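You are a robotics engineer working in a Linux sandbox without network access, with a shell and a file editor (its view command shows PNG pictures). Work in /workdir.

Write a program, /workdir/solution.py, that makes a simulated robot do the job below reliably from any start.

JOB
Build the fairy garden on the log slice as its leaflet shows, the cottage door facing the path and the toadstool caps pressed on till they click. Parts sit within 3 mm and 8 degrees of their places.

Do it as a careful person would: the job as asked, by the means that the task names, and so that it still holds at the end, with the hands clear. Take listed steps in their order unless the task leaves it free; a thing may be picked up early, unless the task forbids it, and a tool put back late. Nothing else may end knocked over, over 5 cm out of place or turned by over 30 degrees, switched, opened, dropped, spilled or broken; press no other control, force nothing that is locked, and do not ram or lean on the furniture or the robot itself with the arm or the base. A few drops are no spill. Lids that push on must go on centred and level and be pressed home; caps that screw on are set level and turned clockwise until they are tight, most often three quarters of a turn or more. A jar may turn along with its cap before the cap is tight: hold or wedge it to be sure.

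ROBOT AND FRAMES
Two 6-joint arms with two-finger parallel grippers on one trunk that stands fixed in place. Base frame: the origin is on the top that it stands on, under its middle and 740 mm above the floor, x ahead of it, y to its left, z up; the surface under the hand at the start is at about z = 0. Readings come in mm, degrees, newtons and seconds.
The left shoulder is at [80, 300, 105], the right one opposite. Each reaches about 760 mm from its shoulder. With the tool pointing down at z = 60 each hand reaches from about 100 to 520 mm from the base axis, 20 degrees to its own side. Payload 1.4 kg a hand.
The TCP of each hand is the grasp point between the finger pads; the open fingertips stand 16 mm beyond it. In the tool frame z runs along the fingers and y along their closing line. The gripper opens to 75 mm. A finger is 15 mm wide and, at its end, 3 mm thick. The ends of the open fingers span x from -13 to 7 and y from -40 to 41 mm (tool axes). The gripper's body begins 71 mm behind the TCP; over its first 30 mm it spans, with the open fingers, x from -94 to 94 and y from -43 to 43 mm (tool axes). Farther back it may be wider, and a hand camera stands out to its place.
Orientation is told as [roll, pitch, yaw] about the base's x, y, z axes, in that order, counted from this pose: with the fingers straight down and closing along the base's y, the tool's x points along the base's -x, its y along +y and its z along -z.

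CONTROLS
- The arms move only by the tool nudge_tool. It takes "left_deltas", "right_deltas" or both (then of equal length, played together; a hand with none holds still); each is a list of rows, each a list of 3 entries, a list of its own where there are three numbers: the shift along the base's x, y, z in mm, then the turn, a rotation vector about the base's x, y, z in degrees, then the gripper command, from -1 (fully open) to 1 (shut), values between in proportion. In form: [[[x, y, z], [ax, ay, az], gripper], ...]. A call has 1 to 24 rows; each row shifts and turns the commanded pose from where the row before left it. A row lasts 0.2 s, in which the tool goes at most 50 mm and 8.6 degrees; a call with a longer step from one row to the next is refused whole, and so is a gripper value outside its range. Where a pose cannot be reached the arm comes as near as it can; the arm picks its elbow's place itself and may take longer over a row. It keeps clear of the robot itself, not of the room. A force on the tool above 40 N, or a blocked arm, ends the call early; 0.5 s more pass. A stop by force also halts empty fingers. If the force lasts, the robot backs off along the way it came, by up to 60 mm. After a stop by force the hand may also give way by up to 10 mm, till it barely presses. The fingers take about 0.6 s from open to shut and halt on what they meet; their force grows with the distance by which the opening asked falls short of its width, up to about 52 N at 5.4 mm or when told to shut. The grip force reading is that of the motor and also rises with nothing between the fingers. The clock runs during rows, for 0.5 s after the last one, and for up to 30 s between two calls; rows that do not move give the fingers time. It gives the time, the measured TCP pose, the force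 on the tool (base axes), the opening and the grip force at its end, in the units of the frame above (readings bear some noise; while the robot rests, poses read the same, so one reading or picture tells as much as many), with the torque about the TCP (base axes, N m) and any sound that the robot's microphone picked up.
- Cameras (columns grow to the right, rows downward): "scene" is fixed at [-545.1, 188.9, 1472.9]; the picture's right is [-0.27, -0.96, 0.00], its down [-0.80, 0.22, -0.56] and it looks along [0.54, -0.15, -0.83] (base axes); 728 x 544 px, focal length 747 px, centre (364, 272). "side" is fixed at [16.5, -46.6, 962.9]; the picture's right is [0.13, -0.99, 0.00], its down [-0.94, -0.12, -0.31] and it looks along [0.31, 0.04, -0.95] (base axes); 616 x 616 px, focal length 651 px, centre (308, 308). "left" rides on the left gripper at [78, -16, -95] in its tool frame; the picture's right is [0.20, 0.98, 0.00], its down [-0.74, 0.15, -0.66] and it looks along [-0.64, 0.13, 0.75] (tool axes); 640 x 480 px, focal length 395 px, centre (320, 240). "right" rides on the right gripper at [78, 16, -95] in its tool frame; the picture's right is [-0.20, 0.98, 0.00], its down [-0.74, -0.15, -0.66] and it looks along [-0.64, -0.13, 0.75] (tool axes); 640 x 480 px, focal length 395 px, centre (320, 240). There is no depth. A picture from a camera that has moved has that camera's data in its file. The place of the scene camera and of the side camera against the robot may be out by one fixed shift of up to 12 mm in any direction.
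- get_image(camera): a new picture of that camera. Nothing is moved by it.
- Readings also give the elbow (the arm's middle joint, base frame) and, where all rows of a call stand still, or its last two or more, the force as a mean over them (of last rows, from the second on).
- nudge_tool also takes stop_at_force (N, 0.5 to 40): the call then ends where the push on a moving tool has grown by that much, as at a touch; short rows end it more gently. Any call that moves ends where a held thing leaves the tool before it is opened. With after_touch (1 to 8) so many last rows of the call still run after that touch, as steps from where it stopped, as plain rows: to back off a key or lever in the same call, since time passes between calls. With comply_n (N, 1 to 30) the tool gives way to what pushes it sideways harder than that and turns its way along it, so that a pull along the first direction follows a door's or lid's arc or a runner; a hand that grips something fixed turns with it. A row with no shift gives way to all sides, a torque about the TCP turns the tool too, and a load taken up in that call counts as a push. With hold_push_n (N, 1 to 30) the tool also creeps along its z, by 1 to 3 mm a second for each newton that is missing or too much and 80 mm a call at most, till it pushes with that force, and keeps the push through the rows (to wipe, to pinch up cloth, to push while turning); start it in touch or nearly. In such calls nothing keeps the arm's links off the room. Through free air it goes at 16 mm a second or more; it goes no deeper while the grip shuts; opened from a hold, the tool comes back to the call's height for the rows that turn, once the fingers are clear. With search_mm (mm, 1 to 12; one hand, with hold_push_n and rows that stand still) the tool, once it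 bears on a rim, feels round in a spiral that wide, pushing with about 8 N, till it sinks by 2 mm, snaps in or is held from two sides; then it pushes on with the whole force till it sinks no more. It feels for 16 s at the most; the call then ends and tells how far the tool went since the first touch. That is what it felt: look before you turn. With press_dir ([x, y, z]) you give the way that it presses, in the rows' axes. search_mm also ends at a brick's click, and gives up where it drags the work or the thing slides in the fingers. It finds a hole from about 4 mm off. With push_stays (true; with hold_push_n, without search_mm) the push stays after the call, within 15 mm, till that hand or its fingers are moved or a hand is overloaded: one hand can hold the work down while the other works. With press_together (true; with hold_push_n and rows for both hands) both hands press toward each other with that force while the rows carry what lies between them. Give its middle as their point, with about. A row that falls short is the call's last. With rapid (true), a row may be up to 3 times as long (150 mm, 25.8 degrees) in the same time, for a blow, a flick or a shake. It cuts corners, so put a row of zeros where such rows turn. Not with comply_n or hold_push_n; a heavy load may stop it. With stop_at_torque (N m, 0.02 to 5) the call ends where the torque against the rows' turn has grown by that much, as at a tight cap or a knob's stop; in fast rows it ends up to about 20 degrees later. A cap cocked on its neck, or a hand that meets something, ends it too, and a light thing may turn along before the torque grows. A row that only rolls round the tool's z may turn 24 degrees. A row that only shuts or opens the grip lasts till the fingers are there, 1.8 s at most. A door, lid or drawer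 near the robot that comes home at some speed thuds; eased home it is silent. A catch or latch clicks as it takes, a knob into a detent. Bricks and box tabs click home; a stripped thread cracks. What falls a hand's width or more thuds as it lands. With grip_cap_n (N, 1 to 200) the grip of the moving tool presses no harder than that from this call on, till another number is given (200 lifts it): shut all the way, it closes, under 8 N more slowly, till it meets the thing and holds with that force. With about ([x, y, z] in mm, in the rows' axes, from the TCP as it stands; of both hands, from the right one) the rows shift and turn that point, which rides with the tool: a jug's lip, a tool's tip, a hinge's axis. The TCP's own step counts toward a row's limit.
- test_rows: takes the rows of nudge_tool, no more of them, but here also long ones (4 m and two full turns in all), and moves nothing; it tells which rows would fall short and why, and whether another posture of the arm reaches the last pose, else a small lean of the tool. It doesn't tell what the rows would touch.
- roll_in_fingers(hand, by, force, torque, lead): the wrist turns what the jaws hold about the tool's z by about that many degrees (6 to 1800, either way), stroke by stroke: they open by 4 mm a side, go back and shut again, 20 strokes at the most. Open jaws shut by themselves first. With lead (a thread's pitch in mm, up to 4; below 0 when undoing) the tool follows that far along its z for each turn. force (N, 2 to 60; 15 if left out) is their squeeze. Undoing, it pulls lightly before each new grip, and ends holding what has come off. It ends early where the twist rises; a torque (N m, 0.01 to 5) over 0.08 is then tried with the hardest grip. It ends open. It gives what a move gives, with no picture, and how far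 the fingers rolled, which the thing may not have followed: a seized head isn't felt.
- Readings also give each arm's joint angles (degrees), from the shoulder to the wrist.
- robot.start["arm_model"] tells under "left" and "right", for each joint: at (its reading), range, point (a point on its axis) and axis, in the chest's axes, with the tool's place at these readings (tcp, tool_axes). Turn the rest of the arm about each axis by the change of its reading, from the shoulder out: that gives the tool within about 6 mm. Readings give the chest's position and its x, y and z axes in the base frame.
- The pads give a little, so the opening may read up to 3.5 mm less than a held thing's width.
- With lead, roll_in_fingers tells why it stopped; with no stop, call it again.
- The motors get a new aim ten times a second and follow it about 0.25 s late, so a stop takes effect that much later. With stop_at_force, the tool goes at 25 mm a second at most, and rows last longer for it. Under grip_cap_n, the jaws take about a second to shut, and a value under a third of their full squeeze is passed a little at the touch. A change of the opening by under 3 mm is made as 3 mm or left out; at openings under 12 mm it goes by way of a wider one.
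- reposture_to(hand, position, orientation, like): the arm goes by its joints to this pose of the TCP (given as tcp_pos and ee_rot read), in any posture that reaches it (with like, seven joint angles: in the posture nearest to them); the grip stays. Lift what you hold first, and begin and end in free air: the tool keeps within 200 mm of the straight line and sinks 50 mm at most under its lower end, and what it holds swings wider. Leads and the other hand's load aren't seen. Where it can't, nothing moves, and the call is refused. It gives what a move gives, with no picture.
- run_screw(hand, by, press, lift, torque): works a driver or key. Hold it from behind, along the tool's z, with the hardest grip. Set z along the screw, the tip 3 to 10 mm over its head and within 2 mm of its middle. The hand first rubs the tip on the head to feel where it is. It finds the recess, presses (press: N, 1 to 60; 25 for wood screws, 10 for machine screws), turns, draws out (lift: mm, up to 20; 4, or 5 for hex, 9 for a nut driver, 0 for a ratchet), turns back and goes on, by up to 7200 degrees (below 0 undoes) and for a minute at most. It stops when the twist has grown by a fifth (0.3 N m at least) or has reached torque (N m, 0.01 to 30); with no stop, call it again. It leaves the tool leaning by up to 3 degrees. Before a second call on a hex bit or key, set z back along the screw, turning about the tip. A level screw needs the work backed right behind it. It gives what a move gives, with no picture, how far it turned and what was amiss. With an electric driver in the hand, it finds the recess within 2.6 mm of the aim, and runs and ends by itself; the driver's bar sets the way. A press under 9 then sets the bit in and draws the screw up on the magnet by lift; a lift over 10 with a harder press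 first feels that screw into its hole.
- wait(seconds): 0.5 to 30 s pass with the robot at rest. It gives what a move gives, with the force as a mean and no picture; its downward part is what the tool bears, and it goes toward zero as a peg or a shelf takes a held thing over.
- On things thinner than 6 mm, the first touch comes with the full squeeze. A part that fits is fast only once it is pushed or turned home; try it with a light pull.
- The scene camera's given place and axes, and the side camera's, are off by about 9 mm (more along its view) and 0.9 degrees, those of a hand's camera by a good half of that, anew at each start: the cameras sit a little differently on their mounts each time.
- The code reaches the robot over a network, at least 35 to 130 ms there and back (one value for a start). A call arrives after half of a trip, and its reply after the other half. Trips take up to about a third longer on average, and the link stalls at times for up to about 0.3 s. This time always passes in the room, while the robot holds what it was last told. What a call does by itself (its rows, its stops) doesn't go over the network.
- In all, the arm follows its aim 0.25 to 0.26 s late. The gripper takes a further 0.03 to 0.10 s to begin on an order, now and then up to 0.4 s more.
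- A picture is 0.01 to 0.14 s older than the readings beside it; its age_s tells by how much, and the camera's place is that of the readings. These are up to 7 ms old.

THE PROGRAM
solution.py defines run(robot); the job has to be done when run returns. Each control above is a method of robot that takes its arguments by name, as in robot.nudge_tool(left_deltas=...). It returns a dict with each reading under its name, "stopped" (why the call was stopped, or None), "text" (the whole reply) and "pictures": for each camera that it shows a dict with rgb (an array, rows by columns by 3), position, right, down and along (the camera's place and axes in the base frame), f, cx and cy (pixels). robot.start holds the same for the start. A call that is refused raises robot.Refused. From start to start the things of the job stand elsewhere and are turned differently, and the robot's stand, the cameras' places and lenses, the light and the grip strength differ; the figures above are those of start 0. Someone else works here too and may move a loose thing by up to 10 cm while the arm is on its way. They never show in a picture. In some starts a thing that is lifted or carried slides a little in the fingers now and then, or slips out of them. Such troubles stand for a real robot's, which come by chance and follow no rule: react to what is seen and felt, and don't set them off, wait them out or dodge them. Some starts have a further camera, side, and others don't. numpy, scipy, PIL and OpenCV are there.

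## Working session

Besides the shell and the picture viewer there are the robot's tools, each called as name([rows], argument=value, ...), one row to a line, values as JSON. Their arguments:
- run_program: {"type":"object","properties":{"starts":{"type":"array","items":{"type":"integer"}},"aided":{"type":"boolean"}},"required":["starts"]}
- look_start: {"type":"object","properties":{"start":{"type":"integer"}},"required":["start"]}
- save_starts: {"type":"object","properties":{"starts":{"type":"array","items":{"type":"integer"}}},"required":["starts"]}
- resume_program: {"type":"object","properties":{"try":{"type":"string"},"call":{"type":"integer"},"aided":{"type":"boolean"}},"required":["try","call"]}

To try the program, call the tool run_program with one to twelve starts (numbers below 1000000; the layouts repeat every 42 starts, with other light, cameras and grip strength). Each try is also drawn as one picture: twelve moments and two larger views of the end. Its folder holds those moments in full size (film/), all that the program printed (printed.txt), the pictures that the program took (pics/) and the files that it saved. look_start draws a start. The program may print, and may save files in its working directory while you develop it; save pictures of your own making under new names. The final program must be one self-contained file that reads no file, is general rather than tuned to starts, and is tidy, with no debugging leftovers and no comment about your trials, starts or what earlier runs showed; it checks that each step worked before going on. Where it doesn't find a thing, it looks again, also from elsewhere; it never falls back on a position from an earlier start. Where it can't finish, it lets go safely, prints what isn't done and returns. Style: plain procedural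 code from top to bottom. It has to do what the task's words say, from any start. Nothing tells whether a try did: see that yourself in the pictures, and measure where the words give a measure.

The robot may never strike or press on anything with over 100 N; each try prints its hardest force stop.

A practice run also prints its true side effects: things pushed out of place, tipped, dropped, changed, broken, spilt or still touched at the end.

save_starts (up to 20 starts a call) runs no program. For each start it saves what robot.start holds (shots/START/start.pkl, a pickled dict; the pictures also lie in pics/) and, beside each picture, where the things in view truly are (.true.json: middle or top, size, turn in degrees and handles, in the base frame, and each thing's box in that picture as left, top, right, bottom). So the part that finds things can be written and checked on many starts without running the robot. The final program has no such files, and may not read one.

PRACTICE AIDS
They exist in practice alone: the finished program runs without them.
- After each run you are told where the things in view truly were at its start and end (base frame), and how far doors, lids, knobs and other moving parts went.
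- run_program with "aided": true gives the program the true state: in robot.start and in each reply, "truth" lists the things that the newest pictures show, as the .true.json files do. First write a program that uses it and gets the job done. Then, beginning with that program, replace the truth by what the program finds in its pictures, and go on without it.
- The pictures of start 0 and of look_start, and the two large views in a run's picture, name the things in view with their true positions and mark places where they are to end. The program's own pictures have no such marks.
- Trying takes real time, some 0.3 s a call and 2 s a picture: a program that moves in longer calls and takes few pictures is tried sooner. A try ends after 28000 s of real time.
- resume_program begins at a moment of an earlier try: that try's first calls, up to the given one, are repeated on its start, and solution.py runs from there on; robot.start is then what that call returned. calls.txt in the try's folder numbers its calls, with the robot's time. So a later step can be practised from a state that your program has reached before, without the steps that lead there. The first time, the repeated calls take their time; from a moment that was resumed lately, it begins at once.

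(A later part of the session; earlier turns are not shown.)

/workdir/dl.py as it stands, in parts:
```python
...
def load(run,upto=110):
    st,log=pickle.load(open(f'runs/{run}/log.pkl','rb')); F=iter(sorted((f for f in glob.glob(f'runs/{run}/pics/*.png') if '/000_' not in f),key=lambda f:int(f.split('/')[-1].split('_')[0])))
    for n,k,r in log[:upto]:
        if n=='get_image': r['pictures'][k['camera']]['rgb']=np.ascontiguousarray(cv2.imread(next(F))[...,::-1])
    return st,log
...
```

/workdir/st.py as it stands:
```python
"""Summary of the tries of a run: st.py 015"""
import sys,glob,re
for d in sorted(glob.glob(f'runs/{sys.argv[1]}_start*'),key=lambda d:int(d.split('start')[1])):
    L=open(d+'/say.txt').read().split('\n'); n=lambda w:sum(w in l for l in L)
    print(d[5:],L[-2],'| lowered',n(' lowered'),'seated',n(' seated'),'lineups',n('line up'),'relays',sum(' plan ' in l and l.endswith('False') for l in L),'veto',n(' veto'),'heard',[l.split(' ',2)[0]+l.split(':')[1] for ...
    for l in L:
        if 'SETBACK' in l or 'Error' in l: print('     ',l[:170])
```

run_program(starts=[210035,210038,210004,210012,210041,210022,210000,210001,210002,210005,210006,210007])

```text
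start 210035: the program ran to its end; ended at 835 s after 732 calls; force stops 0; side effects: none; picture: runs/030_start210035/film.png
truly, at the start (base frame, mm): log slice middle [290.0, 63.0, 23.0], turned -84.0 degrees; fairy cottage middle [252.0, -139.0, 30.0], turned -24.0 degrees; cottage roof middle [299.0, -280.0, 19.0], turned -122.0 degrees; chimney pot middle [127.0, 188.0, 17.0], turned -57.0 degrees; toy lantern middle [190.0, 422.0, 49.0], turned -90.0 degrees; toadstool stem middle [379.0, 404.0, 24.0], turned -106.0 degrees; toadstool stem middle [304.0, 312.0, 24.0], turned 27.0 degrees; toadstool stem middle [212.0, 520.0, 24.0], turned -25.0 degrees; picket fence middle [340.0, -164.0, 31.0], turned -80.0 degrees; picket fence middle [383.0, -157.0, 31.0], turned -80.0 degrees; rose arch middle [427.0, -149.0, 50.0], turned -80.0 degrees; toadstool cap middle [65.0, 109.0, 10.0], turned -72.0 degrees; toadstool cap middle [331.0, 257.0, 10.0], turned 178.0 degrees; toadstool cap middle [15.0, 417.0, 10.0], turned -67.0 degrees; fence holder middle [383.0, -157.0, 10.0], turned -80.0 degrees; fairy garden leaflet middle [545.0, 132.0, 133.0], turned -90.0 degrees
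truly, at the end (base frame, mm): log slice middle [290.0, 63.0, 23.0], turned -84.0 degrees; fairy cottage middle [342.0, 68.0, 58.0], turned -83.0 degrees; cottage roof middle [342.0, 68.0, 99.0], turned -84.0 degrees; chimney pot middle [341.0, 67.0, 125.0], turned -81.0 degrees; toy lantern middle [290.0, 6.0, 67.0], turned -143.0 degrees; toadstool stem middle [343.0, 139.0, 51.0], turned -137.0 degrees; toadstool stem middle [350.0, -8.0, 51.0], turned -28.0 degrees; toadstool stem middle [288.0, 147.0, 51.0], turned -51.0 degrees; picket fence middle [225.0, 122.0, 49.0], turned -111.0 degrees; picket fence middle [239.0, -9.0, 49.0], turned -56.0 degrees; rose arch middle [202.0, 54.0, 68.0], turned -84.0 degrees; toadstool cap middle [288.0, 147.0, 76.0], turned -19.0 degrees; toadstool cap middle [343.0, 139.0, 76.0], turned 153.0 degrees; toadstool cap middle [350.0, -8.0, 76.0], turned -4.0 degrees; peg holder middle [191.0, 338.0, 10.0], turned -90.0 degrees; pump barrel middle [253.0, -656.0, 67.0], turned -90.0 degrees
Setback: the left arm would meet the robot itself
The garden is built.

start 210038: the program ran to its end; ended at 796 s after 702 calls; force stops 0; side effects: none; picture: runs/030_start210038/film.png
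truly, at the start (base frame, mm): log slice middle [311.0, 34.0, 23.0], turned -91.0 degrees; fairy cottage middle [137.0, -147.0, 30.0], turned 39.0 degrees; cottage roof middle [227.0, -271.0, 19.0], turned 7.0 degrees; chimney pot middle [381.0, 395.0, 17.0], turned 30.0 degrees; toy lantern middle [263.0, 400.0, 49.0], turned -92.0 degrees; toadstool stem middle [123.0, 205.0, 24.0], turned -142.0 degrees; toadstool stem middle [187.0, 401.0, 24.0], turned 136.0 degrees; toadstool stem middle [310.0, 306.0, 8.0], turned 68.0 degrees; picket fence middle [379.0, -233.0, 31.0], turned -60.0 degrees; picket fence middle [417.0, -211.0, 31.0], turned -60.0 degrees; rose arch middle [455.0, -189.0, 50.0], turned -60.0 degrees; toadstool cap middle [103.0, 142.0, 10.0], turned -176.0 degrees; toadstool cap middle [354.0, 320.0, 10.0], turned 149.0 degrees; toadstool cap middle [234.0, 512.0, 10.0], turned -131.0 degrees; fence holder middle [417.0, -211.0, 10.0], turned -60.0 degrees; peg holder middle [260.0, 316.0, 10.0], turned -92.0 degrees
truly, at the end (base frame, mm): log slice middle [311.0, 34.0, 23.0], turned -91.0 degrees; fairy cottage middle [363.0, 34.0, 58.0], turned -90.0 degrees; cottage roof middle [362.0, 34.0, 99.0], turned -90.0 degrees; chimney pot middle [362.0, 35.0, 125.0], turned -46.0 degrees; toy lantern middle [304.0, -22.0, 67.0], turned 178.0 degrees; toadstool stem middle [319.0, 118.0, 51.0], turned -69.0 degrees; toadstool stem middle [372.0, 104.0, 51.0], turned 91.0 degrees; toadstool stem middle [362.0, -43.0, 51.0], turned 107.0 degrees; picket fence middle [254.0, 102.0, 49.0], turned 61.0 degrees; picket fence middle [251.0, -31.0, 49.0], turned -63.0 degrees; rose arch middle [223.0, 35.0, 68.0], turned -91.0 degrees; toadstool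 cap middle [362.0, -43.0, 76.0], turned -179.0 degrees; toadstool cap middle [319.0, 118.0, 76.0], turned 101.0 degrees; toadstool cap middle [372.0, 104.0, 76.0], turned 166.0 degrees; peg holder middle [260.0, 316.0, 10.0], turned -92.0 degrees; fence holder middle [417.0, -211.0, 10.0], turned -60.0 degrees
The garden is built.

start 210004: the program ran to its end; ended at 924 s after 777 calls; force stops 0; side effects: none; picture: runs/030_start210004/film.png
truly, at the start (base frame, mm): log slice middle [351.0, 27.0, 23.0], turned -84.0 degrees; fairy cottage middle [41.0, -123.0, 30.0], turned -57.0 degrees; cottage roof middle [162.0, -113.0, 19.0], turned 79.0 degrees; chimney pot middle [312.0, 220.0, 17.0], turned -80.0 degrees; toy lantern middle [230.0, 392.0, 49.0], turned -91.0 degrees; toadstool stem middle [166.0, 374.0, 8.0], turned -78.0 degrees; toadstool stem middle [241.0, 489.0, 24.0], turned 66.0 degrees; toadstool stem middle [162.0, 188.0, 24.0], turned -94.0 degrees; picket fence middle [405.0, -173.0, 31.0], turned -102.0 degrees; picket fence middle [448.0, -182.0, 31.0], turned -102.0 degrees; rose arch middle [492.0, -192.0, 50.0], turned -102.0 degrees; toadstool cap middle [123.0, -19.0, 10.0], turned 100.0 degrees; toadstool cap middle [345.0, 266.0, 10.0], turned 83.0 degrees; toadstool cap middle [391.0, 212.0, 10.0], turned 103.0 degrees; fence holder middle [448.0, -182.0, 10.0], turned -102.0 degrees; peg holder middle [228.0, 308.0, 10.0], turned -91.0 degrees
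truly, at the end (base frame, mm): log slice middle [351.0, 27.0, 23.0], turned -84.0 degrees; fairy cottage middle [403.0, 32.0, 58.0], turned -84.0 degrees; cottage roof middle [404.0, 32.0, 99.0], turned 96.0 degrees; chimney pot middle [404.0, 31.0, 125.0], turned -72.0 degrees; toy lantern middle [351.0, -30.0, 67.0], turned -112.0 degrees; toadstool stem middle [410.0, -44.0, 51.0], turned 85.0 degrees; toadstool stem middle [404.0, 102.0, 51.0], turned 6.0 degrees; toadstool stem middle [349.0, 110.0, 51.0], turned -88.0 degrees; picket fence middle [286.0, 87.0, 49.0], turned -112.0 degrees; picket fence middle [299.0, -45.0, 49.0], turned -56.0 degrees; rose arch middle [263.0, 18.0, 68.0], turned -84.0 degrees; toadstool cap middle [404.0, 102.0, 76.0], turned 178.0 degrees; toadstool cap middle [349.0, 110.0, 76.0], turned 115.0 degrees; toadstool cap middle [410.0, -44.0, 76.0], turned 123.0 degrees; peg holder middle [228.0, 308.0, 10.0], turned -91.0 degrees; fence holder middle [448.0, -182.0, 10.0], turned -102.0 degrees
Setback: the stem isn't where it was
The garden is built.

start 210012: the program ran to its end; ended at 1161 s after 919 calls; force stops 0; side effects: none; picture: runs/030_start210012/film.png
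truly, at the start (base frame, mm): log slice middle [328.0, -72.0, 23.0], turned 77.0 degrees; fairy cottage middle [13.0, -163.0, 30.0], turned 156.0 degrees; cottage roof middle [220.0, -280.0, 19.0], turned -94.0 degrees; chimney pot middle [372.0, 206.0, 17.0], turned 73.0 degrees; toy lantern middle [242.0, 289.0, 49.0], turned -90.0 degrees; toadstool stem middle [343.0, 104.0, 24.0], turned -28.0 degrees; toadstool stem middle [69.0, 136.0, 24.0], turned 176.0 degrees; toadstool stem middle [124.0, 263.0, 24.0], turned -171.0 degrees; picket fence middle [409.0, -284.0, 31.0], turned -89.0 degrees; picket fence middle [453.0, -283.0, 31.0], turned -89.0 degrees; rose arch middle [497.0, -282.0, 50.0], turned -89.0 degrees; toadstool cap middle [360.0, 161.0, 10.0], turned 83.0 degrees; toadstool cap middle [307.0, 317.0, 10.0], turned 35.0 degrees; toadstool cap middle [441.0, 169.0, 10.0], turned -33.0 degrees; fence holder middle [453.0, -283.0, 10.0], turned -89.0 degrees; peg holder middle [242.0, 205.0, 10.0], turned -90.0 degrees
truly, at the end (base frame, mm): log slice middle [328.0, -72.0, 23.0], turned 77.0 degrees; fairy cottage middle [277.0, -60.0, 58.0], turned 78.0 degrees; cottage roof middle [276.0, -60.0, 99.0], turned -102.0 degrees; chimney pot middle [276.0, -60.0, 125.0], turned 32.0 degrees; toy lantern middle [347.0, -19.0, 67.0], turned -104.0 degrees; toadstool stem middle [254.0, -126.0, 51.0], turned -67.0 degrees; toadstool stem middle [294.0, 14.0, 51.0], turned -173.0 degrees; toadstool stem middle [303.0, -152.0, 51.0], turned 132.0 degrees; picket fence middle [371.0, -149.0, 49.0], turned -131.0 degrees; picket fence middle [400.0, -20.0, 49.0], turned -75.0 degrees; rose arch middle [414.0, -91.0, 68.0], turned -103.0 degrees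; toadstool cap middle [254.0, -126.0, 76.0], turned 115.0 degrees; toadstool cap middle [303.0, -152.0, 76.0], turned 69.0 degrees; toadstool cap middle [294.0, 14.0, 76.0], turned -29.0 degrees; peg holder middle [242.0, 205.0, 10.0], turned -90.0 degrees; thumb nut middle [292.0, 570.0, 7.0], turned -90.0 degrees
Setback: the fingers didn't shut on the stem as they should
Setback: the left arm would meet the robot itself
Setback: a move of the right hand ended early: out of reach
Setback: the left arm would meet the robot itself
Setback: the right arm would meet the robot itself
Setback: the right arm would meet the robot itself
Setback: the right arm would meet the robot itself
The garden is built.

start 210041: the program ran to its end; ended at 880 s after 794 calls; force stops 0; side effects: none; picture: runs/030_start210041/film.png
truly, at the start (base frame, mm): log slice middle [324.0, -125.0, 23.0], turned 54.0 degrees; fairy cottage middle [489.0, -354.0, 30.0], turned 89.0 degrees; cottage roof middle [393.0, -322.0, 19.0], turned 38.0 degrees; chimney pot middle [183.0, 43.0, 17.0], turned 65.0 degrees; toy lantern middle [37.0, 93.0, 49.0], turned -45.0 degrees; toadstool stem middle [117.0, -61.0, 24.0], turned -167.0 degrees; toadstool stem middle [241.0, 100.0, 24.0], turned -165.0 degrees; toadstool stem middle [-65.0, -55.0, 24.0], turned -107.0 degrees; picket fence middle [534.0, -258.0, 31.0], turned -57.0 degrees; picket fence middle [570.0, -234.0, 31.0], turned -57.0 degrees; rose arch middle [607.0, -210.0, 50.0], turned -57.0 degrees; toadstool cap middle [268.0, 161.0, 10.0], turned 55.0 degrees; toadstool cap middle [125.0, 111.0, 10.0], turned 100.0 degrees; toadstool cap middle [140.0, 268.0, 10.0], turned -37.0 degrees; fence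 holder middle [570.0, -234.0, 10.0], turned -57.0 degrees; fairy garden leaflet middle [613.0, 30.0, 133.0], turned -38.0 degrees
truly, at the end (base frame, mm): log slice middle [324.0, -125.0, 23.0], turned 54.0 degrees; fairy cottage middle [281.0, -94.0, 58.0], turned 54.0 degrees; cottage roof middle [281.0, -94.0, 99.0], turned 54.0 degrees; chimney pot middle [280.0, -94.0, 125.0], turned 26.0 degrees; toy lantern middle [362.0, -83.0, 67.0], turned -128.0 degrees; toadstool stem middle [234.0, -146.0, 51.0], turned 96.0 degrees; toadstool stem middle [270.0, -189.0, 51.0], turned 145.0 degrees; toadstool stem middle [327.0, -33.0, 51.0], turned -156.0 degrees; picket fence middle [333.0, -213.0, 49.0], turned 26.0 degrees; picket fence middle [410.0, -106.0, 49.0], turned 82.0 degrees; rose arch middle [395.0, -176.0, 68.0], turned -126.0 degrees; toadstool cap middle [234.0, -146.0, 76.0], turned 49.0 degrees; toadstool cap middle [270.0, -189.0, 76.0], turned 141.0 degrees; toadstool cap middle [327.0, -33.0, 76.0], turned 16.0 degrees; handle bar middle [-76.0, 404.0, 32.0], turned -39.0 degrees; thumb nut middle [-126.0, 327.0, 7.0], turned -45.0 degrees
The garden is built.

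start 210022: the program ran to its end; ended at 823 s after 688 calls; force stops 0; side effects: none; picture: runs/030_start210022/film.png
truly, at the start (base frame, mm): log slice middle [357.0, -191.0, 23.0], turned -94.0 degrees; fairy cottage middle [208.0, -406.0, 30.0], turned -174.0 degrees; cottage roof middle [278.0, -565.0, 19.0], turned -125.0 degrees; chimney pot middle [351.0, 253.0, 17.0], turned -96.0 degrees; toy lantern middle [136.0, 66.0, 49.0], turned -105.0 degrees; toadstool stem middle [290.0, -14.0, 24.0], turned -164.0 degrees; toadstool stem middle [201.0, 64.0, 8.0], turned -104.0 degrees; toadstool stem middle [292.0, 150.0, 24.0], turned -104.0 degrees; picket fence middle [355.0, -385.0, 31.0], turned -95.0 degrees; picket fence middle [399.0, -389.0, 31.0], turned -95.0 degrees; rose arch middle [442.0, -393.0, 50.0], turned -95.0 degrees; toadstool cap middle [417.0, 123.0, 10.0], turned 55.0 degrees; toadstool cap middle [434.0, 0.0, 10.0], turned -113.0 degrees; toadstool cap middle [227.0, 224.0, 10.0], turned -177.0 degrees; fence holder middle [399.0, -389.0, 10.0], turned -95.0 degrees; handle bar middle [382.0, 490.0, 32.0], turned -84.0 degrees
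truly, at the end (base frame, mm): log slice middle [357.0, -191.0, 23.0], turned -94.0 degrees; fairy cottage middle [409.0, -194.0, 58.0], turned -94.0 degrees; cottage roof middle [408.0, -193.0, 99.0], turned 86.0 degrees; chimney pot middle [408.0, -193.0, 125.0], turned -102.0 degrees; toy lantern middle [348.0, -246.0, 67.0], turned -170.0 degrees; toadstool stem middle [422.0, -124.0, 51.0], turned -169.0 degrees; toadstool stem middle [405.0, -270.0, 51.0], turned -61.0 degrees; toadstool stem middle [369.0, -107.0, 51.0], turned -154.0 degrees; picket fence middle [303.0, -121.0, 49.0], turned -122.0 degrees; picket fence middle [294.0, -252.0, 49.0], turned -65.0 degrees; rose arch middle [270.0, -185.0, 68.0], turned -94.0 degrees; toadstool cap middle [369.0, -107.0, 76.0], turned 38.0 degrees; toadstool cap middle [422.0, -124.0, 76.0], turned -115.0 degrees; toadstool cap middle [405.0, -270.0, 76.0], turned 106.0 degrees; thumb nut middle [292.0, 470.0, 7.0], turned -90.0 degrees; fence holder middle [398.0, -389.0, 10.0], turned -96.0 degrees
The garden is built.

start 210000: the program ran to its end; ended at 861 s after 781 calls; force stops 0; side effects: none; picture: runs/030_start210000/film.png
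truly, at the start (base frame, mm): log slice middle [363.0, -84.0, 23.0], turned -56.0 degrees; fairy cottage middle [476.0, -293.0, 30.0], turned 48.0 degrees; cottage roof middle [607.0, -352.0, 19.0], turned -43.0 degrees; chimney pot middle [233.0, 115.0, 17.0], turned 80.0 degrees; toy lantern middle [37.0, 93.0, 49.0], turned -45.0 degrees; toadstool stem middle [-10.0, -94.0, 24.0], turned 31.0 degrees; toadstool stem middle [200.0, 42.0, 24.0], turned -34.0 degrees; toadstool stem middle [165.0, 210.0, 24.0], turned -149.0 degrees; picket fence middle [551.0, -245.0, 31.0], turned -39.0 degrees; picket fence middle [579.0, -211.0, 31.0], turned -39.0 degrees; rose arch middle [606.0, -177.0, 50.0], turned -39.0 degrees; toadstool cap middle [134.0, 118.0, 10.0], turned 97.0 degrees; toadstool cap middle [120.0, -178.0, 10.0], turned -88.0 degrees; toadstool cap middle [267.0, 181.0, 10.0], turned 80.0 degrees; fence holder middle [579.0, -211.0, 10.0], turned -39.0 degrees; fairy garden leaflet middle [529.0, 151.0, 133.0], turned -49.0 degrees
truly, at the end (base frame, mm): log slice middle [363.0, -84.0, 23.0], turned -56.0 degrees; fairy cottage middle [406.0, -55.0, 58.0], turned -56.0 degrees; cottage roof middle [406.0, -54.0, 99.0], turned -56.0 degrees; chimney pot middle [406.0, -54.0, 125.0], turned 43.0 degrees; toy lantern middle [390.0, -133.0, 67.0], turned -134.0 degrees; toadstool stem middle [449.0, -117.0, 51.0], turned 80.0 degrees; toadstool stem middle [373.0, 7.0, 51.0], turned -24.0 degrees; toadstool stem middle [320.0, -11.0, 51.0], turned 130.0 degrees; picket fence middle [277.0, -63.0, 49.0], turned -84.0 degrees; picket fence middle [352.0, -172.0, 49.0], turned -27.0 degrees; rose arch middle [291.0, -134.0, 68.0], turned -56.0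 degrees; toadstool cap middle [320.0, -11.0, 76.0], turned 90.0 degrees; toadstool cap middle [449.0, -117.0, 76.0], turned 156.0 degrees; toadstool cap middle [373.0, 7.0, 76.0], turned 84.0 degrees; fairy garden leaflet middle [529.0, 151.0, 133.0], turned -49.0 degrees; peg holder middle [97.0, 33.0, 10.0], turned -45.0 degrees
The garden is built.

start 210001: the program ran to its end; ended at 883 s after 787 calls; force stops 0; side effects: none; picture: runs/030_start210001/film.png
truly, at the start (base frame, mm): log slice middle [304.0, 60.0, 23.0], turned -140.0 degrees; fairy cottage middle [-7.0, -138.0, 30.0], turned 86.0 degrees; cottage roof middle [29.0, 148.0, 19.0], turned -51.0 degrees; chimney pot middle [488.0, 224.0, 17.0], turned 34.0 degrees; toy lantern middle [476.0, 386.0, 49.0], turned -137.0 degrees; toadstool stem middle [252.0, 230.0, 24.0], turned 59.0 degrees; toadstool stem middle [524.0, 119.0, 24.0], turned 66.0 degrees; toadstool stem middle [524.0, 323.0, 24.0], turned -64.0 degrees; picket fence middle [143.0, -80.0, 31.0], turned -147.0 degrees; picket fence middle [167.0, -117.0, 31.0], turned -147.0 degrees; rose arch middle [192.0, -154.0, 50.0], turned -147.0 degrees; toadstool cap middle [557.0, 177.0, 10.0], turned 31.0 degrees; toadstool cap middle [260.0, 402.0, 10.0], turned 178.0 degrees; toadstool cap middle [389.0, 482.0, 10.0], turned 88.0 degrees; fairy garden leaflet middle [472.0, -215.0, 133.0], turned -136.0 degrees; peg holder middle [415.0, 329.0, 10.0], turned -137.0 degrees
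truly, at the end (base frame, mm): log slice middle [304.0, 60.0, 23.0], turned -140.0 degrees; fairy cottage middle [338.0, 20.0, 58.0], turned -140.0 degrees; cottage roof middle [338.0, 19.0, 99.0], turned 40.0 degrees; chimney pot middle [338.0, 19.0, 125.0], turned -35.0 degrees; toy lantern middle [257.0, 28.0, 67.0], turned 172.0 degrees; toadstool stem middle [396.0, 59.0, 51.0], turned -110.0 degrees; toadstool stem middle [372.0, 109.0, 51.0], turned 42.0 degrees; toadstool stem middle [279.0, -29.0, 51.0], turned -169.0 degrees; picket fence middle [317.0, 148.0, 49.0], turned -168.0 degrees; picket fence middle [215.0, 63.0, 49.0], turned -112.0 degrees; rose arch middle [247.0, 127.0, 68.0], turned -140.0 degrees; toadstool cap middle [279.0, -29.0, 76.0], turned 12.0 degrees; toadstool cap middle [396.0, 59.0, 76.0], turned 69.0 degrees; toadstool cap middle [372.0, 109.0, 76.0], turned 27.0 degrees; peg holder middle [415.0, 329.0, 10.0], turned -137.0 degrees; fairy garden leaflet middle [472.0, -215.0, 133.0], turned -136.0 degrees
Setback: the cottage isn't where it was
Setback: the cap slipped out of the fingers
The garden is built.

start 210002: the program ran to its end; ended at 759 s after 722 calls; force stops 0; side effects: none; picture: runs/030_start210002/film.png
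truly, at the start (base frame, mm): log slice middle [365.0, -254.0, 23.0], turned -87.0 degrees; fairy cottage middle [144.0, -455.0, 30.0], turned -132.0 degrees; cottage roof middle [547.0, -495.0, 19.0], turned -120.0 degrees; chimney pot middle [178.0, -246.0, 17.0], turned 164.0 degrees; toy lantern middle [95.0, 45.0, 49.0], turned -59.0 degrees; toadstool stem middle [346.0, -90.0, 24.0], turned 14.0 degrees; toadstool stem middle [271.0, 7.0, 24.0], turned 66.0 degrees; toadstool stem middle [310.0, -436.0, 24.0], turned -156.0 degrees; picket fence middle [300.0, -541.0, 31.0], turned -95.0 degrees; picket fence middle [343.0, -545.0, 31.0], turned -95.0 degrees; rose arch middle [387.0, -549.0, 50.0], turned -95.0 degrees; toadstool cap middle [177.0, 144.0, 10.0], turned 58.0 degrees; toadstool cap middle [457.0, -17.0, 10.0], turned -114.0 degrees; toadstool cap middle [319.0, 83.0, 10.0], turned 88.0 degrees; handle bar middle [382.0, 390.0, 32.0], turned -84.0 degrees; fence holder middle [343.0, -545.0, 10.0], turned -95.0 degrees
truly, at the end (base frame, mm): log slice middle [365.0, -254.0, 23.0], turned -87.0 degrees; fairy cottage middle [417.0, -252.0, 58.0], turned -87.0 degrees; cottage roof middle [417.0, -252.0, 99.0], turned -87.0 degrees; chimney pot middle [416.0, -252.0, 125.0], turned -177.0 degrees; toy lantern middle [362.0, -310.0, 67.0], turned -150.0 degrees; toadstool stem middle [368.0, -170.0, 51.0], turned 4.0 degrees; toadstool stem middle [421.0, -328.0, 51.0], turned 28.0 degrees; toadstool stem middle [422.0, -182.0, 51.0], turned -75.0 degrees; picket fence middle [303.0, -192.0, 49.0], turned -115.0 degrees; picket fence middle [309.0, -323.0, 49.0], turned -59.0 degrees; rose arch middle [277.0, -258.0, 68.0], turned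 -88.0 degrees; toadstool cap middle [368.0, -170.0, 76.0], turned -16.0 degrees; toadstool cap middle [421.0, -328.0, 76.0], turned -97.0 degrees; toadstool cap middle [422.0, -182.0, 76.0], turned 75.0 degrees; thumb nut middle [292.0, 370.0, 7.0], turned -90.0 degrees; thumb nut middle [292.0, 450.0, 7.0], turned -90.0 degrees
The garden is built.

start 210005: the program ran to its end; ended at 814 s after 751 calls; force stops 0; side effects: none; picture: runs/030_start210005/film.png
truly, at the start (base frame, mm): log slice middle [292.0, 32.0, 23.0], turned -94.0 degrees; fairy cottage middle [458.0, -337.0, 30.0], turned -35.0 degrees; cottage roof middle [219.0, -319.0, 19.0], turned 66.0 degrees; chimney pot middle [305.0, 271.0, 17.0], turned -112.0 degrees; toy lantern middle [246.0, 373.0, 49.0], turned -91.0 degrees; toadstool stem middle [175.0, 202.0, 24.0], turned 175.0 degrees; toadstool stem middle [402.0, 279.0, 24.0], turned -13.0 degrees; toadstool stem middle [393.0, 196.0, 24.0], turned -40.0 degrees; picket fence middle [312.0, -178.0, 31.0], turned -103.0 degrees; picket fence middle [355.0, -187.0, 31.0], turned -103.0 degrees; rose arch middle [398.0, -197.0, 50.0], turned -103.0 degrees; toadstool cap middle [483.0, 379.0, 10.0], turned 20.0 degrees; toadstool cap middle [138.0, 441.0, 10.0], turned -165.0 degrees; toadstool cap middle [260.0, 512.0, 10.0], turned -87.0 degrees; fence holder middle [355.0, -187.0, 10.0], turned -103.0 degrees; peg holder middle [244.0, 289.0, 10.0], turned -91.0 degrees
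truly, at the end (base frame, mm): log slice middle [292.0, 32.0, 23.0], turned -94.0 degrees; fairy cottage middle [344.0, 28.0, 58.0], turned -93.0 degrees; cottage roof middle [345.0, 29.0, 99.0], turned 87.0 degrees; chimney pot middle [345.0, 29.0, 125.0], turned -130.0 degrees; toy lantern middle [282.0, -24.0, 67.0], turned 160.0 degrees; toadstool stem middle [338.0, -48.0, 51.0], turned 112.0 degrees; toadstool stem middle [357.0, 98.0, 51.0], turned -60.0 degrees; toadstool stem middle [305.0, 115.0, 51.0], turned -24.0 degrees; picket fence middle [238.0, 102.0, 49.0], turned -122.0 degrees; picket fence middle [228.0, -30.0, 49.0], turned -66.0 degrees; rose arch middle [204.0, 38.0, 68.0], turned -93.0 degrees; toadstool cap middle [305.0, 115.0, 76.0], turned -17.0 degrees; toadstool cap middle [338.0, -48.0, 76.0], turned 132.0 degrees; toadstool cap middle [357.0, 98.0, 76.0], turned -107.0 degrees; peg holder middle [244.0, 289.0, 10.0], turned -91.0 degrees; fence holder middle [354.0, -188.0, 10.0], turned -103.0 degrees
The garden is built.

start 210006: the program ran to its end; ended at 825 s after 728 calls; force stops 0; side effects: none; picture: runs/030_start210006/film.png
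truly, at the start (base frame, mm): log slice middle [332.0, 40.0, 23.0], turned -90.0 degrees; fairy cottage middle [148.0, -33.0, 30.0], turned 111.0 degrees; cottage roof middle [147.0, -140.0, 19.0], turned -141.0 degrees; chimney pot middle [405.0, 189.0, 17.0], turned 147.0 degrees; toy lantern middle [201.0, 399.0, 49.0], turned -99.0 degrees; toadstool stem middle [460.0, 222.0, 24.0], turned 151.0 degrees; toadstool stem middle [461.0, 377.0, 24.0], turned 143.0 degrees; toadstool stem middle [395.0, 372.0, 24.0], turned 49.0 degrees; picket fence middle [314.0, -177.0, 31.0], turned -71.0 degrees; picket fence middle [356.0, -163.0, 31.0], turned -71.0 degrees; rose arch middle [398.0, -149.0, 50.0], turned -71.0 degrees; toadstool cap middle [289.0, 246.0, 10.0], turned -138.0 degrees; toadstool cap middle [418.0, 281.0, 10.0], turned -66.0 degrees; toadstool cap middle [156.0, 172.0, 10.0], turned -96.0 degrees; fence holder middle [356.0, -163.0, 10.0], turned -71.0 degrees; peg holder middle [188.0, 316.0, 10.0], turned -99.0 degrees
truly, at the end (base frame, mm): log slice middle [332.0, 40.0, 23.0], turned -90.0 degrees; fairy cottage middle [384.0, 41.0, 58.0], turned -90.0 degrees; cottage roof middle [383.0, 41.0, 99.0], turned -90.0 degrees; chimney pot middle [382.0, 41.0, 125.0], turned 119.0 degrees; toy lantern middle [326.0, -16.0, 67.0], turned 151.0 degrees; toadstool stem middle [384.0, -36.0, 51.0], turned 87.0 degrees; toadstool stem middle [392.0, 110.0, 51.0], turned 39.0 degrees; toadstool stem middle [338.0, 124.0, 51.0], turned 31.0 degrees; picket fence middle [273.0, 106.0, 49.0], turned -118.0 degrees; picket fence middle [273.0, -26.0, 49.0], turned -62.0 degrees; rose arch middle [244.0, 40.0, 68.0], turned -90.0 degrees; toadstool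 cap middle [338.0, 124.0, 76.0], turned -137.0 degrees; toadstool cap middle [392.0, 110.0, 76.0], turned -97.0 degrees; toadstool cap middle [384.0, -36.0, 76.0], turned -154.0 degrees; peg holder middle [187.0, 316.0, 10.0], turned -99.0 degrees; fence holder middle [355.0, -164.0, 10.0], turned -72.0 degrees
The garden is built.

start 210007: the program ran to its end; ended at 863 s after 720 calls; force stops 0; side effects: none; picture: runs/030_start210007/film.png
truly, at the start (base frame, mm): log slice middle [366.0, -70.0, 23.0], turned -94.0 degrees; fairy cottage middle [188.0, -284.0, 30.0], turned -79.0 degrees; cottage roof middle [226.0, -388.0, 19.0], turned 151.0 degrees; chimney pot middle [299.0, 133.0, 17.0], turned 100.0 degrees; toy lantern middle [243.0, 326.0, 49.0], turned -94.0 degrees; toadstool stem middle [428.0, 205.0, 24.0], turned 65.0 degrees; toadstool stem middle [411.0, 247.0, 24.0], turned -123.0 degrees; toadstool stem middle [382.0, 160.0, 24.0], turned -117.0 degrees; picket fence middle [401.0, -312.0, 31.0], turned -79.0 degrees; picket fence middle [444.0, -303.0, 31.0], turned -79.0 degrees; rose arch middle [487.0, -294.0, 50.0], turned -79.0 degrees; toadstool cap middle [167.0, -87.0, 10.0], turned -122.0 degrees; toadstool cap middle [149.0, 16.0, 10.0], turned -168.0 degrees; toadstool cap middle [285.0, 416.0, 10.0], turned -106.0 degrees; fence holder middle [444.0, -303.0, 10.0], turned -79.0 degrees; peg holder middle [237.0, 242.0, 10.0], turned -94.0 degrees
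truly, at the end (base frame, mm): log slice middle [366.0, -70.0, 23.0], turned -94.0 degrees; fairy cottage middle [418.0, -74.0, 58.0], turned -94.0 degrees; cottage roof middle [417.0, -75.0, 99.0], turned 86.0 degrees; chimney pot middle [417.0, -75.0, 125.0], turned 68.0 degrees; toy lantern middle [356.0, -126.0, 67.0], turned 173.0 degrees; toadstool stem middle [413.0, -149.0, 51.0], turned 74.0 degrees; toadstool stem middle [378.0, 13.0, 51.0], turned -108.0 degrees; toadstool stem middle [431.0, -4.0, 51.0], turned -124.0 degrees; picket fence middle [312.0, 0.0, 49.0], turned 58.0 degrees; picket fence middle [303.0, -132.0, 49.0], turned -66.0 degrees; rose arch middle [278.0, -64.0, 68.0], turned -94.0 degrees; toadstool cap middle [413.0, -149.0, 76.0], turned 144.0 degrees; toadstool cap middle [431.0, -4.0, 76.0], turned -96.0 degrees; toadstool cap middle [378.0, 13.0, 76.0], turned -154.0 degrees; peg holder middle [236.0, 242.0, 10.0], turned -94.0 degrees; thumb nut middle [292.0, 570.0, 7.0], turned -90.0 degrees
The garden is built.
```

```bash
cd /workdir; python st.py 030 | cut -c1-200; sed -n '/====== stem (-84/,/====== cap/p' runs/030_start210012/say.txt | grep -v "follow\|line up\|load \|observe\|confirm\|choose" | cut -c1-260 | head -90
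```

```text
030_start210000 781 861s cpu 76.33 | lowered 16 seated 10 lineups 60 relays 0 veto 0 heard []
030_start210001 787 883s cpu 72.74 | lowered 13 seated 10 lineups 48 relays 0 veto 0 heard []
      94 168s SETBACK the cottage isn't where it was
      471 565s SETBACK the cap slipped out of the fingers
030_start210002 722 759s cpu 71.72 | lowered 13 seated 10 lineups 52 relays 0 veto 0 heard []
030_start210004 777 924s cpu 102.72 | lowered 13 seated 10 lineups 50 relays 1 veto 0 heard []
      364 463s SETBACK the stem isn't where it was
030_start210005 751 814s cpu 65.22 | lowered 15 seated 11 lineups 56 relays 0 veto 0 heard []
030_start210006 728 825s cpu 69.81 | lowered 13 seated 10 lineups 53 relays 0 veto 0 heard []
030_start210007 720 862s cpu 72.81 | lowered 13 seated 10 lineups 49 relays 0 veto 0 heard []
030_start210012 919 1161s cpu 225.04 | lowered 17 seated 10 lineups 66 relays 2 veto 8 heard []
      283 366s SETBACK the fingers didn't shut on the stem as they should
      308 419s SETBACK the left arm would meet the robot itself
      320 452s SETBACK a move of the right hand ended early: out of reach
      376 566s SETBACK the left arm would meet the robot itself
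      381 590s SETBACK the right arm would meet the robot itself
      383 610s SETBACK the right arm would meet the robot itself
      397 647s SETBACK the right arm would meet the robot itself
030_start210022 688 822s cpu 67.26 | lowered 13 seated 10 lineups 44 relays 0 veto 0 heard []
030_start210035 732 835s cpu 73.97 | lowered 13 seated 10 lineups 51 relays 0 veto 1 heard []
      482 550s SETBACK the left arm would meet the robot itself
030_start210038 702 796s cpu 72.73 | lowered 13 seated 10 lineups 40 relays 1 veto 0 heard []
030_start210041 794 880s cpu 78.63 | lowered 14 seated 11 lineups 56 relays 1 veto 0 heard []
268 346s ====== stem (-84, 6, 27, 0)
268 346s plan [56.17, 135.5, 23.5] left 0.97 16 21.0 [0.0, 0.0, 0.0] True
271 352s travel left [[67.0, 35.0, 52.0, 71.0, 84.0, 1.0], [94.0, -36.0, 139.0, 52.0, 95.0, 18.0]]
282 364s gripped stem 16 0.0 [-1.57, 0.93, 4.12, 6.04, 9.59, 5.07]
283 366s SETBACK the fingers didn't shut on the stem as they should
287 368s travel left [[94.0, -36.0, 128.0, 58.0, 93.0, 15.0], [115.0, -29.0, 119.0, 82.0, 98.0, -65.0]]
292 376s travel left [[-20.0, -35.0, 95.0, 80.0, 90.0, 0.0]]
295 386s travel right [[69.0, 15.0, 73.0, 78.0, 63.0, 103.0]]
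300 393s travel right [[-20.0, -35.0, 95.0, 80.0, 90.0, 0.0]]
303 400s travel left [[38.0, -34.0, 129.0, 81.0, 63.0, 35.0]]
306 405s stock lantern 0.52 [(0.66, 0.54)]
306 405s stock slice 0.33 [(0.49, 0.31)]
306 405s stock stem 0.5 [(0.54, 1.0), (0.55, 0.73)]
306 405s stock stem -0.0 [(-0.0, 1.0), (-0.0, 1.0), (-0.0, 1.0)]
306 405s stock peg holder 0.71 [(0.86, 0.76), (0.7, 0.4)]
306 405s stem [(0.0, 243.0, -124.0), (0.0, 293.0, -150.0), (0.0, 282.0, 17.0)]
306 405s stem [(0.73, 73.0, 154.0), (0.57, 331.0, -57.0), (0.52, -243.0, -160.0), (0.52, 332.0, -58.0), (0.51, 317.0, -57.0), (0.31, -263.0, -357.0)]
306 405s ====== stem (-84, 6, 27, 0)
306 405s plan [110.37, 263.22, 23.5] left 5.28 15 -9.0 [0.0, 0.0, 0.0] False
308 419s veto left [[38.02, -33.52, 128.66, 81.22, 63.69, 35.17], [15.95, -30.9, 136.1, 79.0, 86.71, 17.87]] left hand would fall short: row 6 (row 6: the arm would meet the robot's body; short by 14.0 mm and 3.0 degrees; no clear posture reaches the last pose
308 419s SETBACK the left arm would meet the robot itself
310 421s ====== stem (-84, 6, 27, 0)
310 421s plan [110.37, 263.22, 23.5] right 10.06 15 -16.65 [22.0, 0.0, 0.0] True
312 436s travel left [[-20.0, -35.0, 95.0, 80.0, 90.0, 0.0]]
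314 440s travel right [[73.0, 50.0, 49.0, 58.0, 70.0, 89.0]]
320 452s SETBACK a move of the right hand ended early: out of reach
321 452s veto right [[72.92, 49.21, 49.32, 58.39, 70.2, 88.17], [72.85, 53.06, 32.5, 71.38, 70.17, 88.1]] right hand would fall short: row 1, 2, 3 (row 1: the arm would meet the other arm; short by 14.0 mm and 0.0 degrees; another posture of the arm reaches th
322 452s travel right [[65.0, 35.0, 64.0, 58.0, 57.0, 104.0]]
326 455s travel right [[95.0, 23.0, 78.0, 51.0, 109.0, -108.0]]
332 468s travel right [[82.0, 38.0, 41.0, 79.0, 87.0, -91.0]]
336 473s stock lantern 0.59 [(0.68, 0.99)]
336 473s stock stem 0.48 [(0.46, 1.0), (0.51, 0.95), (0.57, 0.75)]
336 473s stock peg holder 0.68 [(0.88, 0.51)]
336 473s stock cap 0.52 [(0.6, 0.98)]
336 473s stock stem 0.65 [(0.69, 1.0), (0.73, 1.0), (0.64, 0.8)]
336 473s stem [(0.0, 243.0, -125.0), (0.0, 293.0, -150.0), (0.0, 282.0, 16.0)]
336 473s stem [(0.73, 110.0, 263.0), (0.56, -84.0, 364.0), (0.47, -75.0, 502.0), (0.46, 77.0, 346.0), (0.41, -77.0, 306.0), (0.37, -177.0, 383.0)]
336 473s ====== stem (-84, 6, 27, 0)
336 473s plan [54.42, 172.2, 8.0] left 6.36 16.5 -15.0 [0.0, 0.0, 0.0] False
338 505s travel right [[-20.0, -35.0, 95.0, 80.0, 90.0, 0.0]]
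341 514s travel left [[76.0, -8.0, 130.0, 67.0, 83.0, 25.0]]
351 526s gripped stem 16.5 15.7 [0.15, 0.07, 0.01, -0.58, 0.97, 0.63]
356 529s travel left [[55.0, 3.0, 120.0, 63.0, 74.0, 53.0]]
368 542s ====== stem (-84, 6, 27, 0)
368 542s plan [109.8, 263.46, 23.5] left 12.74 16 -11.11 [22.0, 0.0, 0.0] True
371 561s travel left [[46.0, -8.0, 128.0, 75.0, 98.0, 52.0], [47.0, -18.0, 136.0, 79.0, 101.0, 36.0]]
376 566s veto left [[47.2, -17.74, 136.12, 78.6, 101.11, 37.09], [47.34, -15.51, 141.78, 71.23, 100.96, 36.55]] left hand would fall short: row 1 (row 1: the arm would meet the robot's body; short by 18.0 mm and 1.0 degrees; no clear posture reaches the last p
376 566s SETBACK the left arm would meet the robot itself
377 566s veto left [[47.2, -17.74, 136.12, 78.6, 101.11, 37.09], [46.97, -19.35, 128.86, 87.43, 101.2, 36.87]] left hand would fall short: row 1, 2 (row 1: the arm would meet the robot's body; short by 6.0 mm and 0.0 degrees; no clear posture reaches the last 
377 566s ====== stem (-84, 6, 27, 0)
377 566s plan [108.87, 264.15, 23.5] right 14.39 15 38.35 [-22.0, 0.0, 0.0] True
379 586s travel left [[-20.0, -35.0, 95.0, 80.0, 90.0, 0.0]]
381 590s veto right [[-20.21, -35.25, 95.73, 79.52, 89.57, -0.39], [74.97, 46.82, 53.27, 54.7, 47.55, -86.86]] right hand would fall short: row 24 (row 24: the arm would meet the other arm; short by 4.0 mm and 1.0 degrees; no clear posture reaches the last pos
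381 590s SETBACK the right arm would meet the robot itself
381 590s ====== stem (-84, 6, 27, 0)
381 590s plan [108.87, 264.15, 23.5] right 17.8 15 -16.65 [22.0, 0.0, 0.0] True
383 610s veto right [[-20.32, -35.25, 95.76, 79.49, 89.5, -0.47], [73.82, 47.95, 52.37, 55.74, 71.16, 91.54]] right hand would fall short: row 24 (row 24: the arm would meet the other arm; short by 5.0 mm and 0.0 degrees; no clear posture reaches the last pose
383 610s SETBACK the right arm would meet the robot itself
383 610s ====== stem (-84, 6, 27, 0)
383 610s plan [108.87, 264.15, 23.5] right 19.24 15 -27.62 [22.0, 0.0, 0.0] True
385 631s travel right [[72.0, 40.0, 72.0, 38.0, 65.0, 105.0]]
396 647s gripped stem 15 13.0 [-0.2, -0.27, 0.06, -0.09, -0.32, -1.18]
397 647s veto right [[72.62, 42.2, 77.59, 29.9, 64.29, 105.9], [72.54, 39.95, 71.66, 38.11, 64.25, 105.83]] right hand would fall short: row 1 (row 1: the arm would meet the other arm; short by 7.0 mm and 0.0 degrees; no clear posture reaches the last pose fro
397 647s SETBACK the right arm would meet the robot itself
398 647s veto right [[72.62, 42.2, 77.59, 29.9, 64.29, 105.9], [72.54, 39.95, 71.66, 38.11, 64.25, 105.83]] right hand would fall short: row 1 (row 1: the arm would meet the other arm; short by 7.0 mm and 0.0 degrees; no clear posture reaches the last pose fro
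398 647s ====== stem (-84, 6, 27, 0)
400 647s travel right [[22.0, 2.0, 91.0, 59.0, 71.0, 95.0], [4.0, -4.0, 121.0, 61.0, 59.0, 94.0]]
422 668s lowered [1.32, 1.28, 9.88] [-0.6, -4.2, 5.3]
423 669s press 6.0 [-2.1, -3.6, 10.3]
424 670s pressed [1.37, 0.3, 9.23] [-1.3, -2.0, 3.1]
446 685s lowered [0.62, 1.01, 9.64] [0.1, -3.9, 4.8]
447 686s press 6.0 [-0.4, -3.4, 10.5]
448 687s pressed [0.88, 0.42, 9.08] [0.0, -4.1, 3.7]
466 699s lowered [2.19, 2.17, 10.46] [-0.8, -2.9, 6.0]
467 700s press 6.0 [-0.3, -5.0, 12.2]
468 701s pressed [2.44, 3.14, 10.46] [-1.3, -1.2, 4.7]
491 717s lowered [-0.25, 1.23, 9.9] [-1.3, -2.9, 5.0]
492 718s press 6.0 [0.0, -5.1, 11.2]
493 719s pressed [-0.28, 0.73, 9.03] [-2.0, -3.9, 4.5]
511 731s lowered [1.11, 0.81, 8.49] [-0.2, -4.2, 4.9]
512 732s press 6.0 [0.8, -0.9, 8.1]
513 733s pressed [0.94, -0.36, 0.95] [1.0, -0.7, 1.0]
515 734s seated stem [0.82, -2.08, 1.23] 1.26
521 741s ====== stem (76, 52, 27, 0)
521 741s plan [109.99, 86.9, 8.0] right 6.21 16 42.0 [0.0, 0.0, 0.0] True
524 744s travel right [[28.0, -13.0, 107.0, 76.0, 59.0, 88.0], [95.0, 29.0, 85.0, 71.0, 131.0, 100.0]]
535 758s gripped stem 16 13.8 [0.3, 0.2, 0.12, -1.2, 0.18, 0.05]
540 762s ====== stem (76, 52, 27, 0)
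543 762s travel right [[84.0, 10.0, 93.0, 74.0, 114.0, 110.0], [78.0, -3.0, 92.0, 67.0, 139.0, 0.0], [79.0, 23.0, 101.0, 56.0, 140.0, -86.0]]
558 784s lowered [0.95, 0.69, 8.57] [-1.5, -1.5, 1.2]
```

View /workdir/runs/030_start210012/film.png

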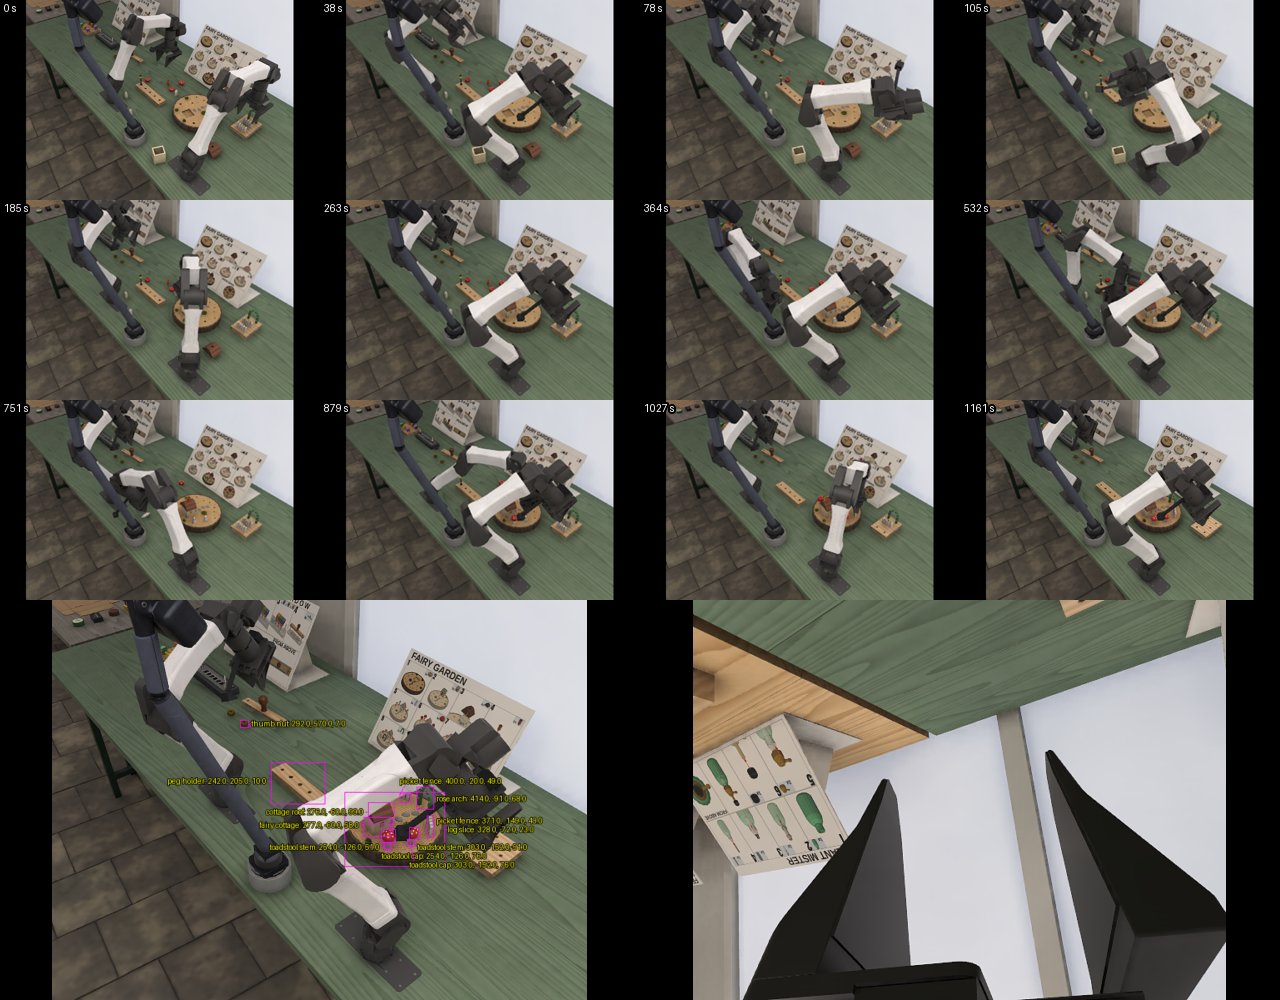

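```bash
cd /workdir && awk '$1>=268 && $1<=284' runs/030_start210012/say.txt | cut -c1-220; python - <<'EOF'
import pickle,numpy as np
st,log=pickle.load(open('runs/030_start210012/log.pkl','rb'))
for i in range(269,285):
    n,k,r=log[i]
    if n=='test_rows': print(i+1,n,r['text'][:200]); continue
    d=np.array([x[0]+x[1] for x in k['left_deltas']]).sum(0).round(1) if 'left_deltas' in k else ''
    print(i+1,n,d,r.get('left_tcp_pos'),r.get('left_ee_rot'),r.get('left_joint angles'),r.get('left_contact_force'),r.get('stopped'),[x for x in r if 'reach' in x])
EOF
cat pv.py | head -20
```

```text
268 346s observe stem 0.35 0.49 0.97 169 [-0.11, 0.0, 1.29, -0.19, 0.13, -0.28]
268 346s ====== stem (-84, 6, 27, 0)
268 346s plan [56.17, 135.5, 23.5] left 0.97 16 21.0 [0.0, 0.0, 0.0] True
271 352s travel left [[67.0, 35.0, 52.0, 71.0, 84.0, 1.0], [94.0, -36.0, 139.0, 52.0, 95.0, 18.0]]
275 358s observe stem 0.66 0.77 1.0 187 [-0.14, -0.3, -0.8, 0.01, -0.31, 2.69]
279 361s observe stem 0.56 0.63 0.94 198 [0.12, -0.29, -2.28, 0.16, -0.43, 0.99]
282 364s gripped stem 16 0.0 [-1.57, 0.93, 4.12, 6.04, 9.59, 5.07]
283 366s SETBACK the fingers didn't shut on the stem as they should
270 test_rows every row is in reach
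271 test_rows every row is in reach
272 nudge_tool [-17.3  10.   36.6  -4.6   4.    3.7] [222.5, -134.5, 151.3] [-5.8, -21.4, -66.0] [67.5, 35.9, 0.0, 51.4, 71.2, 84.7, 1.4] [0.8, -0.5, -0.1] None []
273 nudge_tool [-175.2  251.3  -63.4   -3.8   -3.2   -7.2] [46.3, 118.0, 91.5] [-4.1, -26.3, -73.8] [94.6, -36.8, 0.0, 138.4, 52.3, 95.2, 18.6] [-0.3, -0.3, 0.8] None []
274 wait  [46.3, 118.1, 91.4] [-4.1, -26.3, -73.8] [94.6, -36.8, 0.0, 138.4, 52.3, 95.1, 18.6] [-0.5, -0.7, 0.3] None []
275 get_image  None None None None None []
276 test_rows every row is in reach
277 nudge_tool [  0.2  -2.  -30.8   0.1  -0.5  -0.8] [41.8, 111.5, 63.9] [-5.7, -26.7, -72.9] [94.8, -35.7, 0.0, 144.5, 44.3, 94.3, 19.6] [-2.3, -2.4, 3.6] None []
278 wait  [42.0, 111.5, 63.9] [-5.7, -26.7, -72.8] [94.8, -35.7, 0.0, 144.5, 44.4, 94.3, 19.6] [-1.5, -1.5, 2.9] None []
279 get_image  None None None None None []
280 test_rows every row is in reach
281 nudge_tool [  4.5   3.9 -16.5   1.1  -2.   -3.1] [38.4, 109.8, 55.7] [-7.0, -26.7, -72.3] [94.8, -35.4, 0.0, 146.4, 41.7, 93.3, 20.0] [-4.9, -4.1, 8.8] None []
282 nudge_tool [0. 0. 0. 0. 0. 0.] [38.2, 109.5, 54.8] [-7.1, -26.9, -72.1] [94.9, -35.5, 0.0, 146.7, 41.3, 93.4, 20.3] [-5.6, -4.3, 6.7] None []
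283 nudge_tool [0. 0. 0. 0. 0. 0.] [38.9, 109.3, 54.2] [-7.5, -26.7, -71.8] [94.3, -35.4, 0.0, 146.7, 41.1, 92.9, 20.0] [-5.4, -3.2, 7.2] None []
284 test_rows every row is in reach
285 nudge_tool [ 1.   0.7 42.  -0.  -0.   0. ] [48.8, 115.9, 86.8] [-3.3, -26.5, -76.9] [93.9, -36.4, 0.0, 139.3, 50.8, 94.3, 15.2] [-1.2, -0.8, 1.5] None []
"""Plain pictures: pv.py run i,j,k [scale]"""
from fv import *
F=files(sys.argv[1]); 
if len(sys.argv)<3: print({k:v.split('_')[-1][:1] for k,v in F.items()}); sys.exit()
idx=[int(x) for x in sys.argv[2].split(',')]
mont([np.ascontiguousarray(cv2.imread(F[i])[...,::-1]) for i in idx],min(len(idx),3 if len(idx)!=4 else 2),'v/a.png',idx,float(sys.argv[3]) if len(sys.argv)>3 else .7)
```

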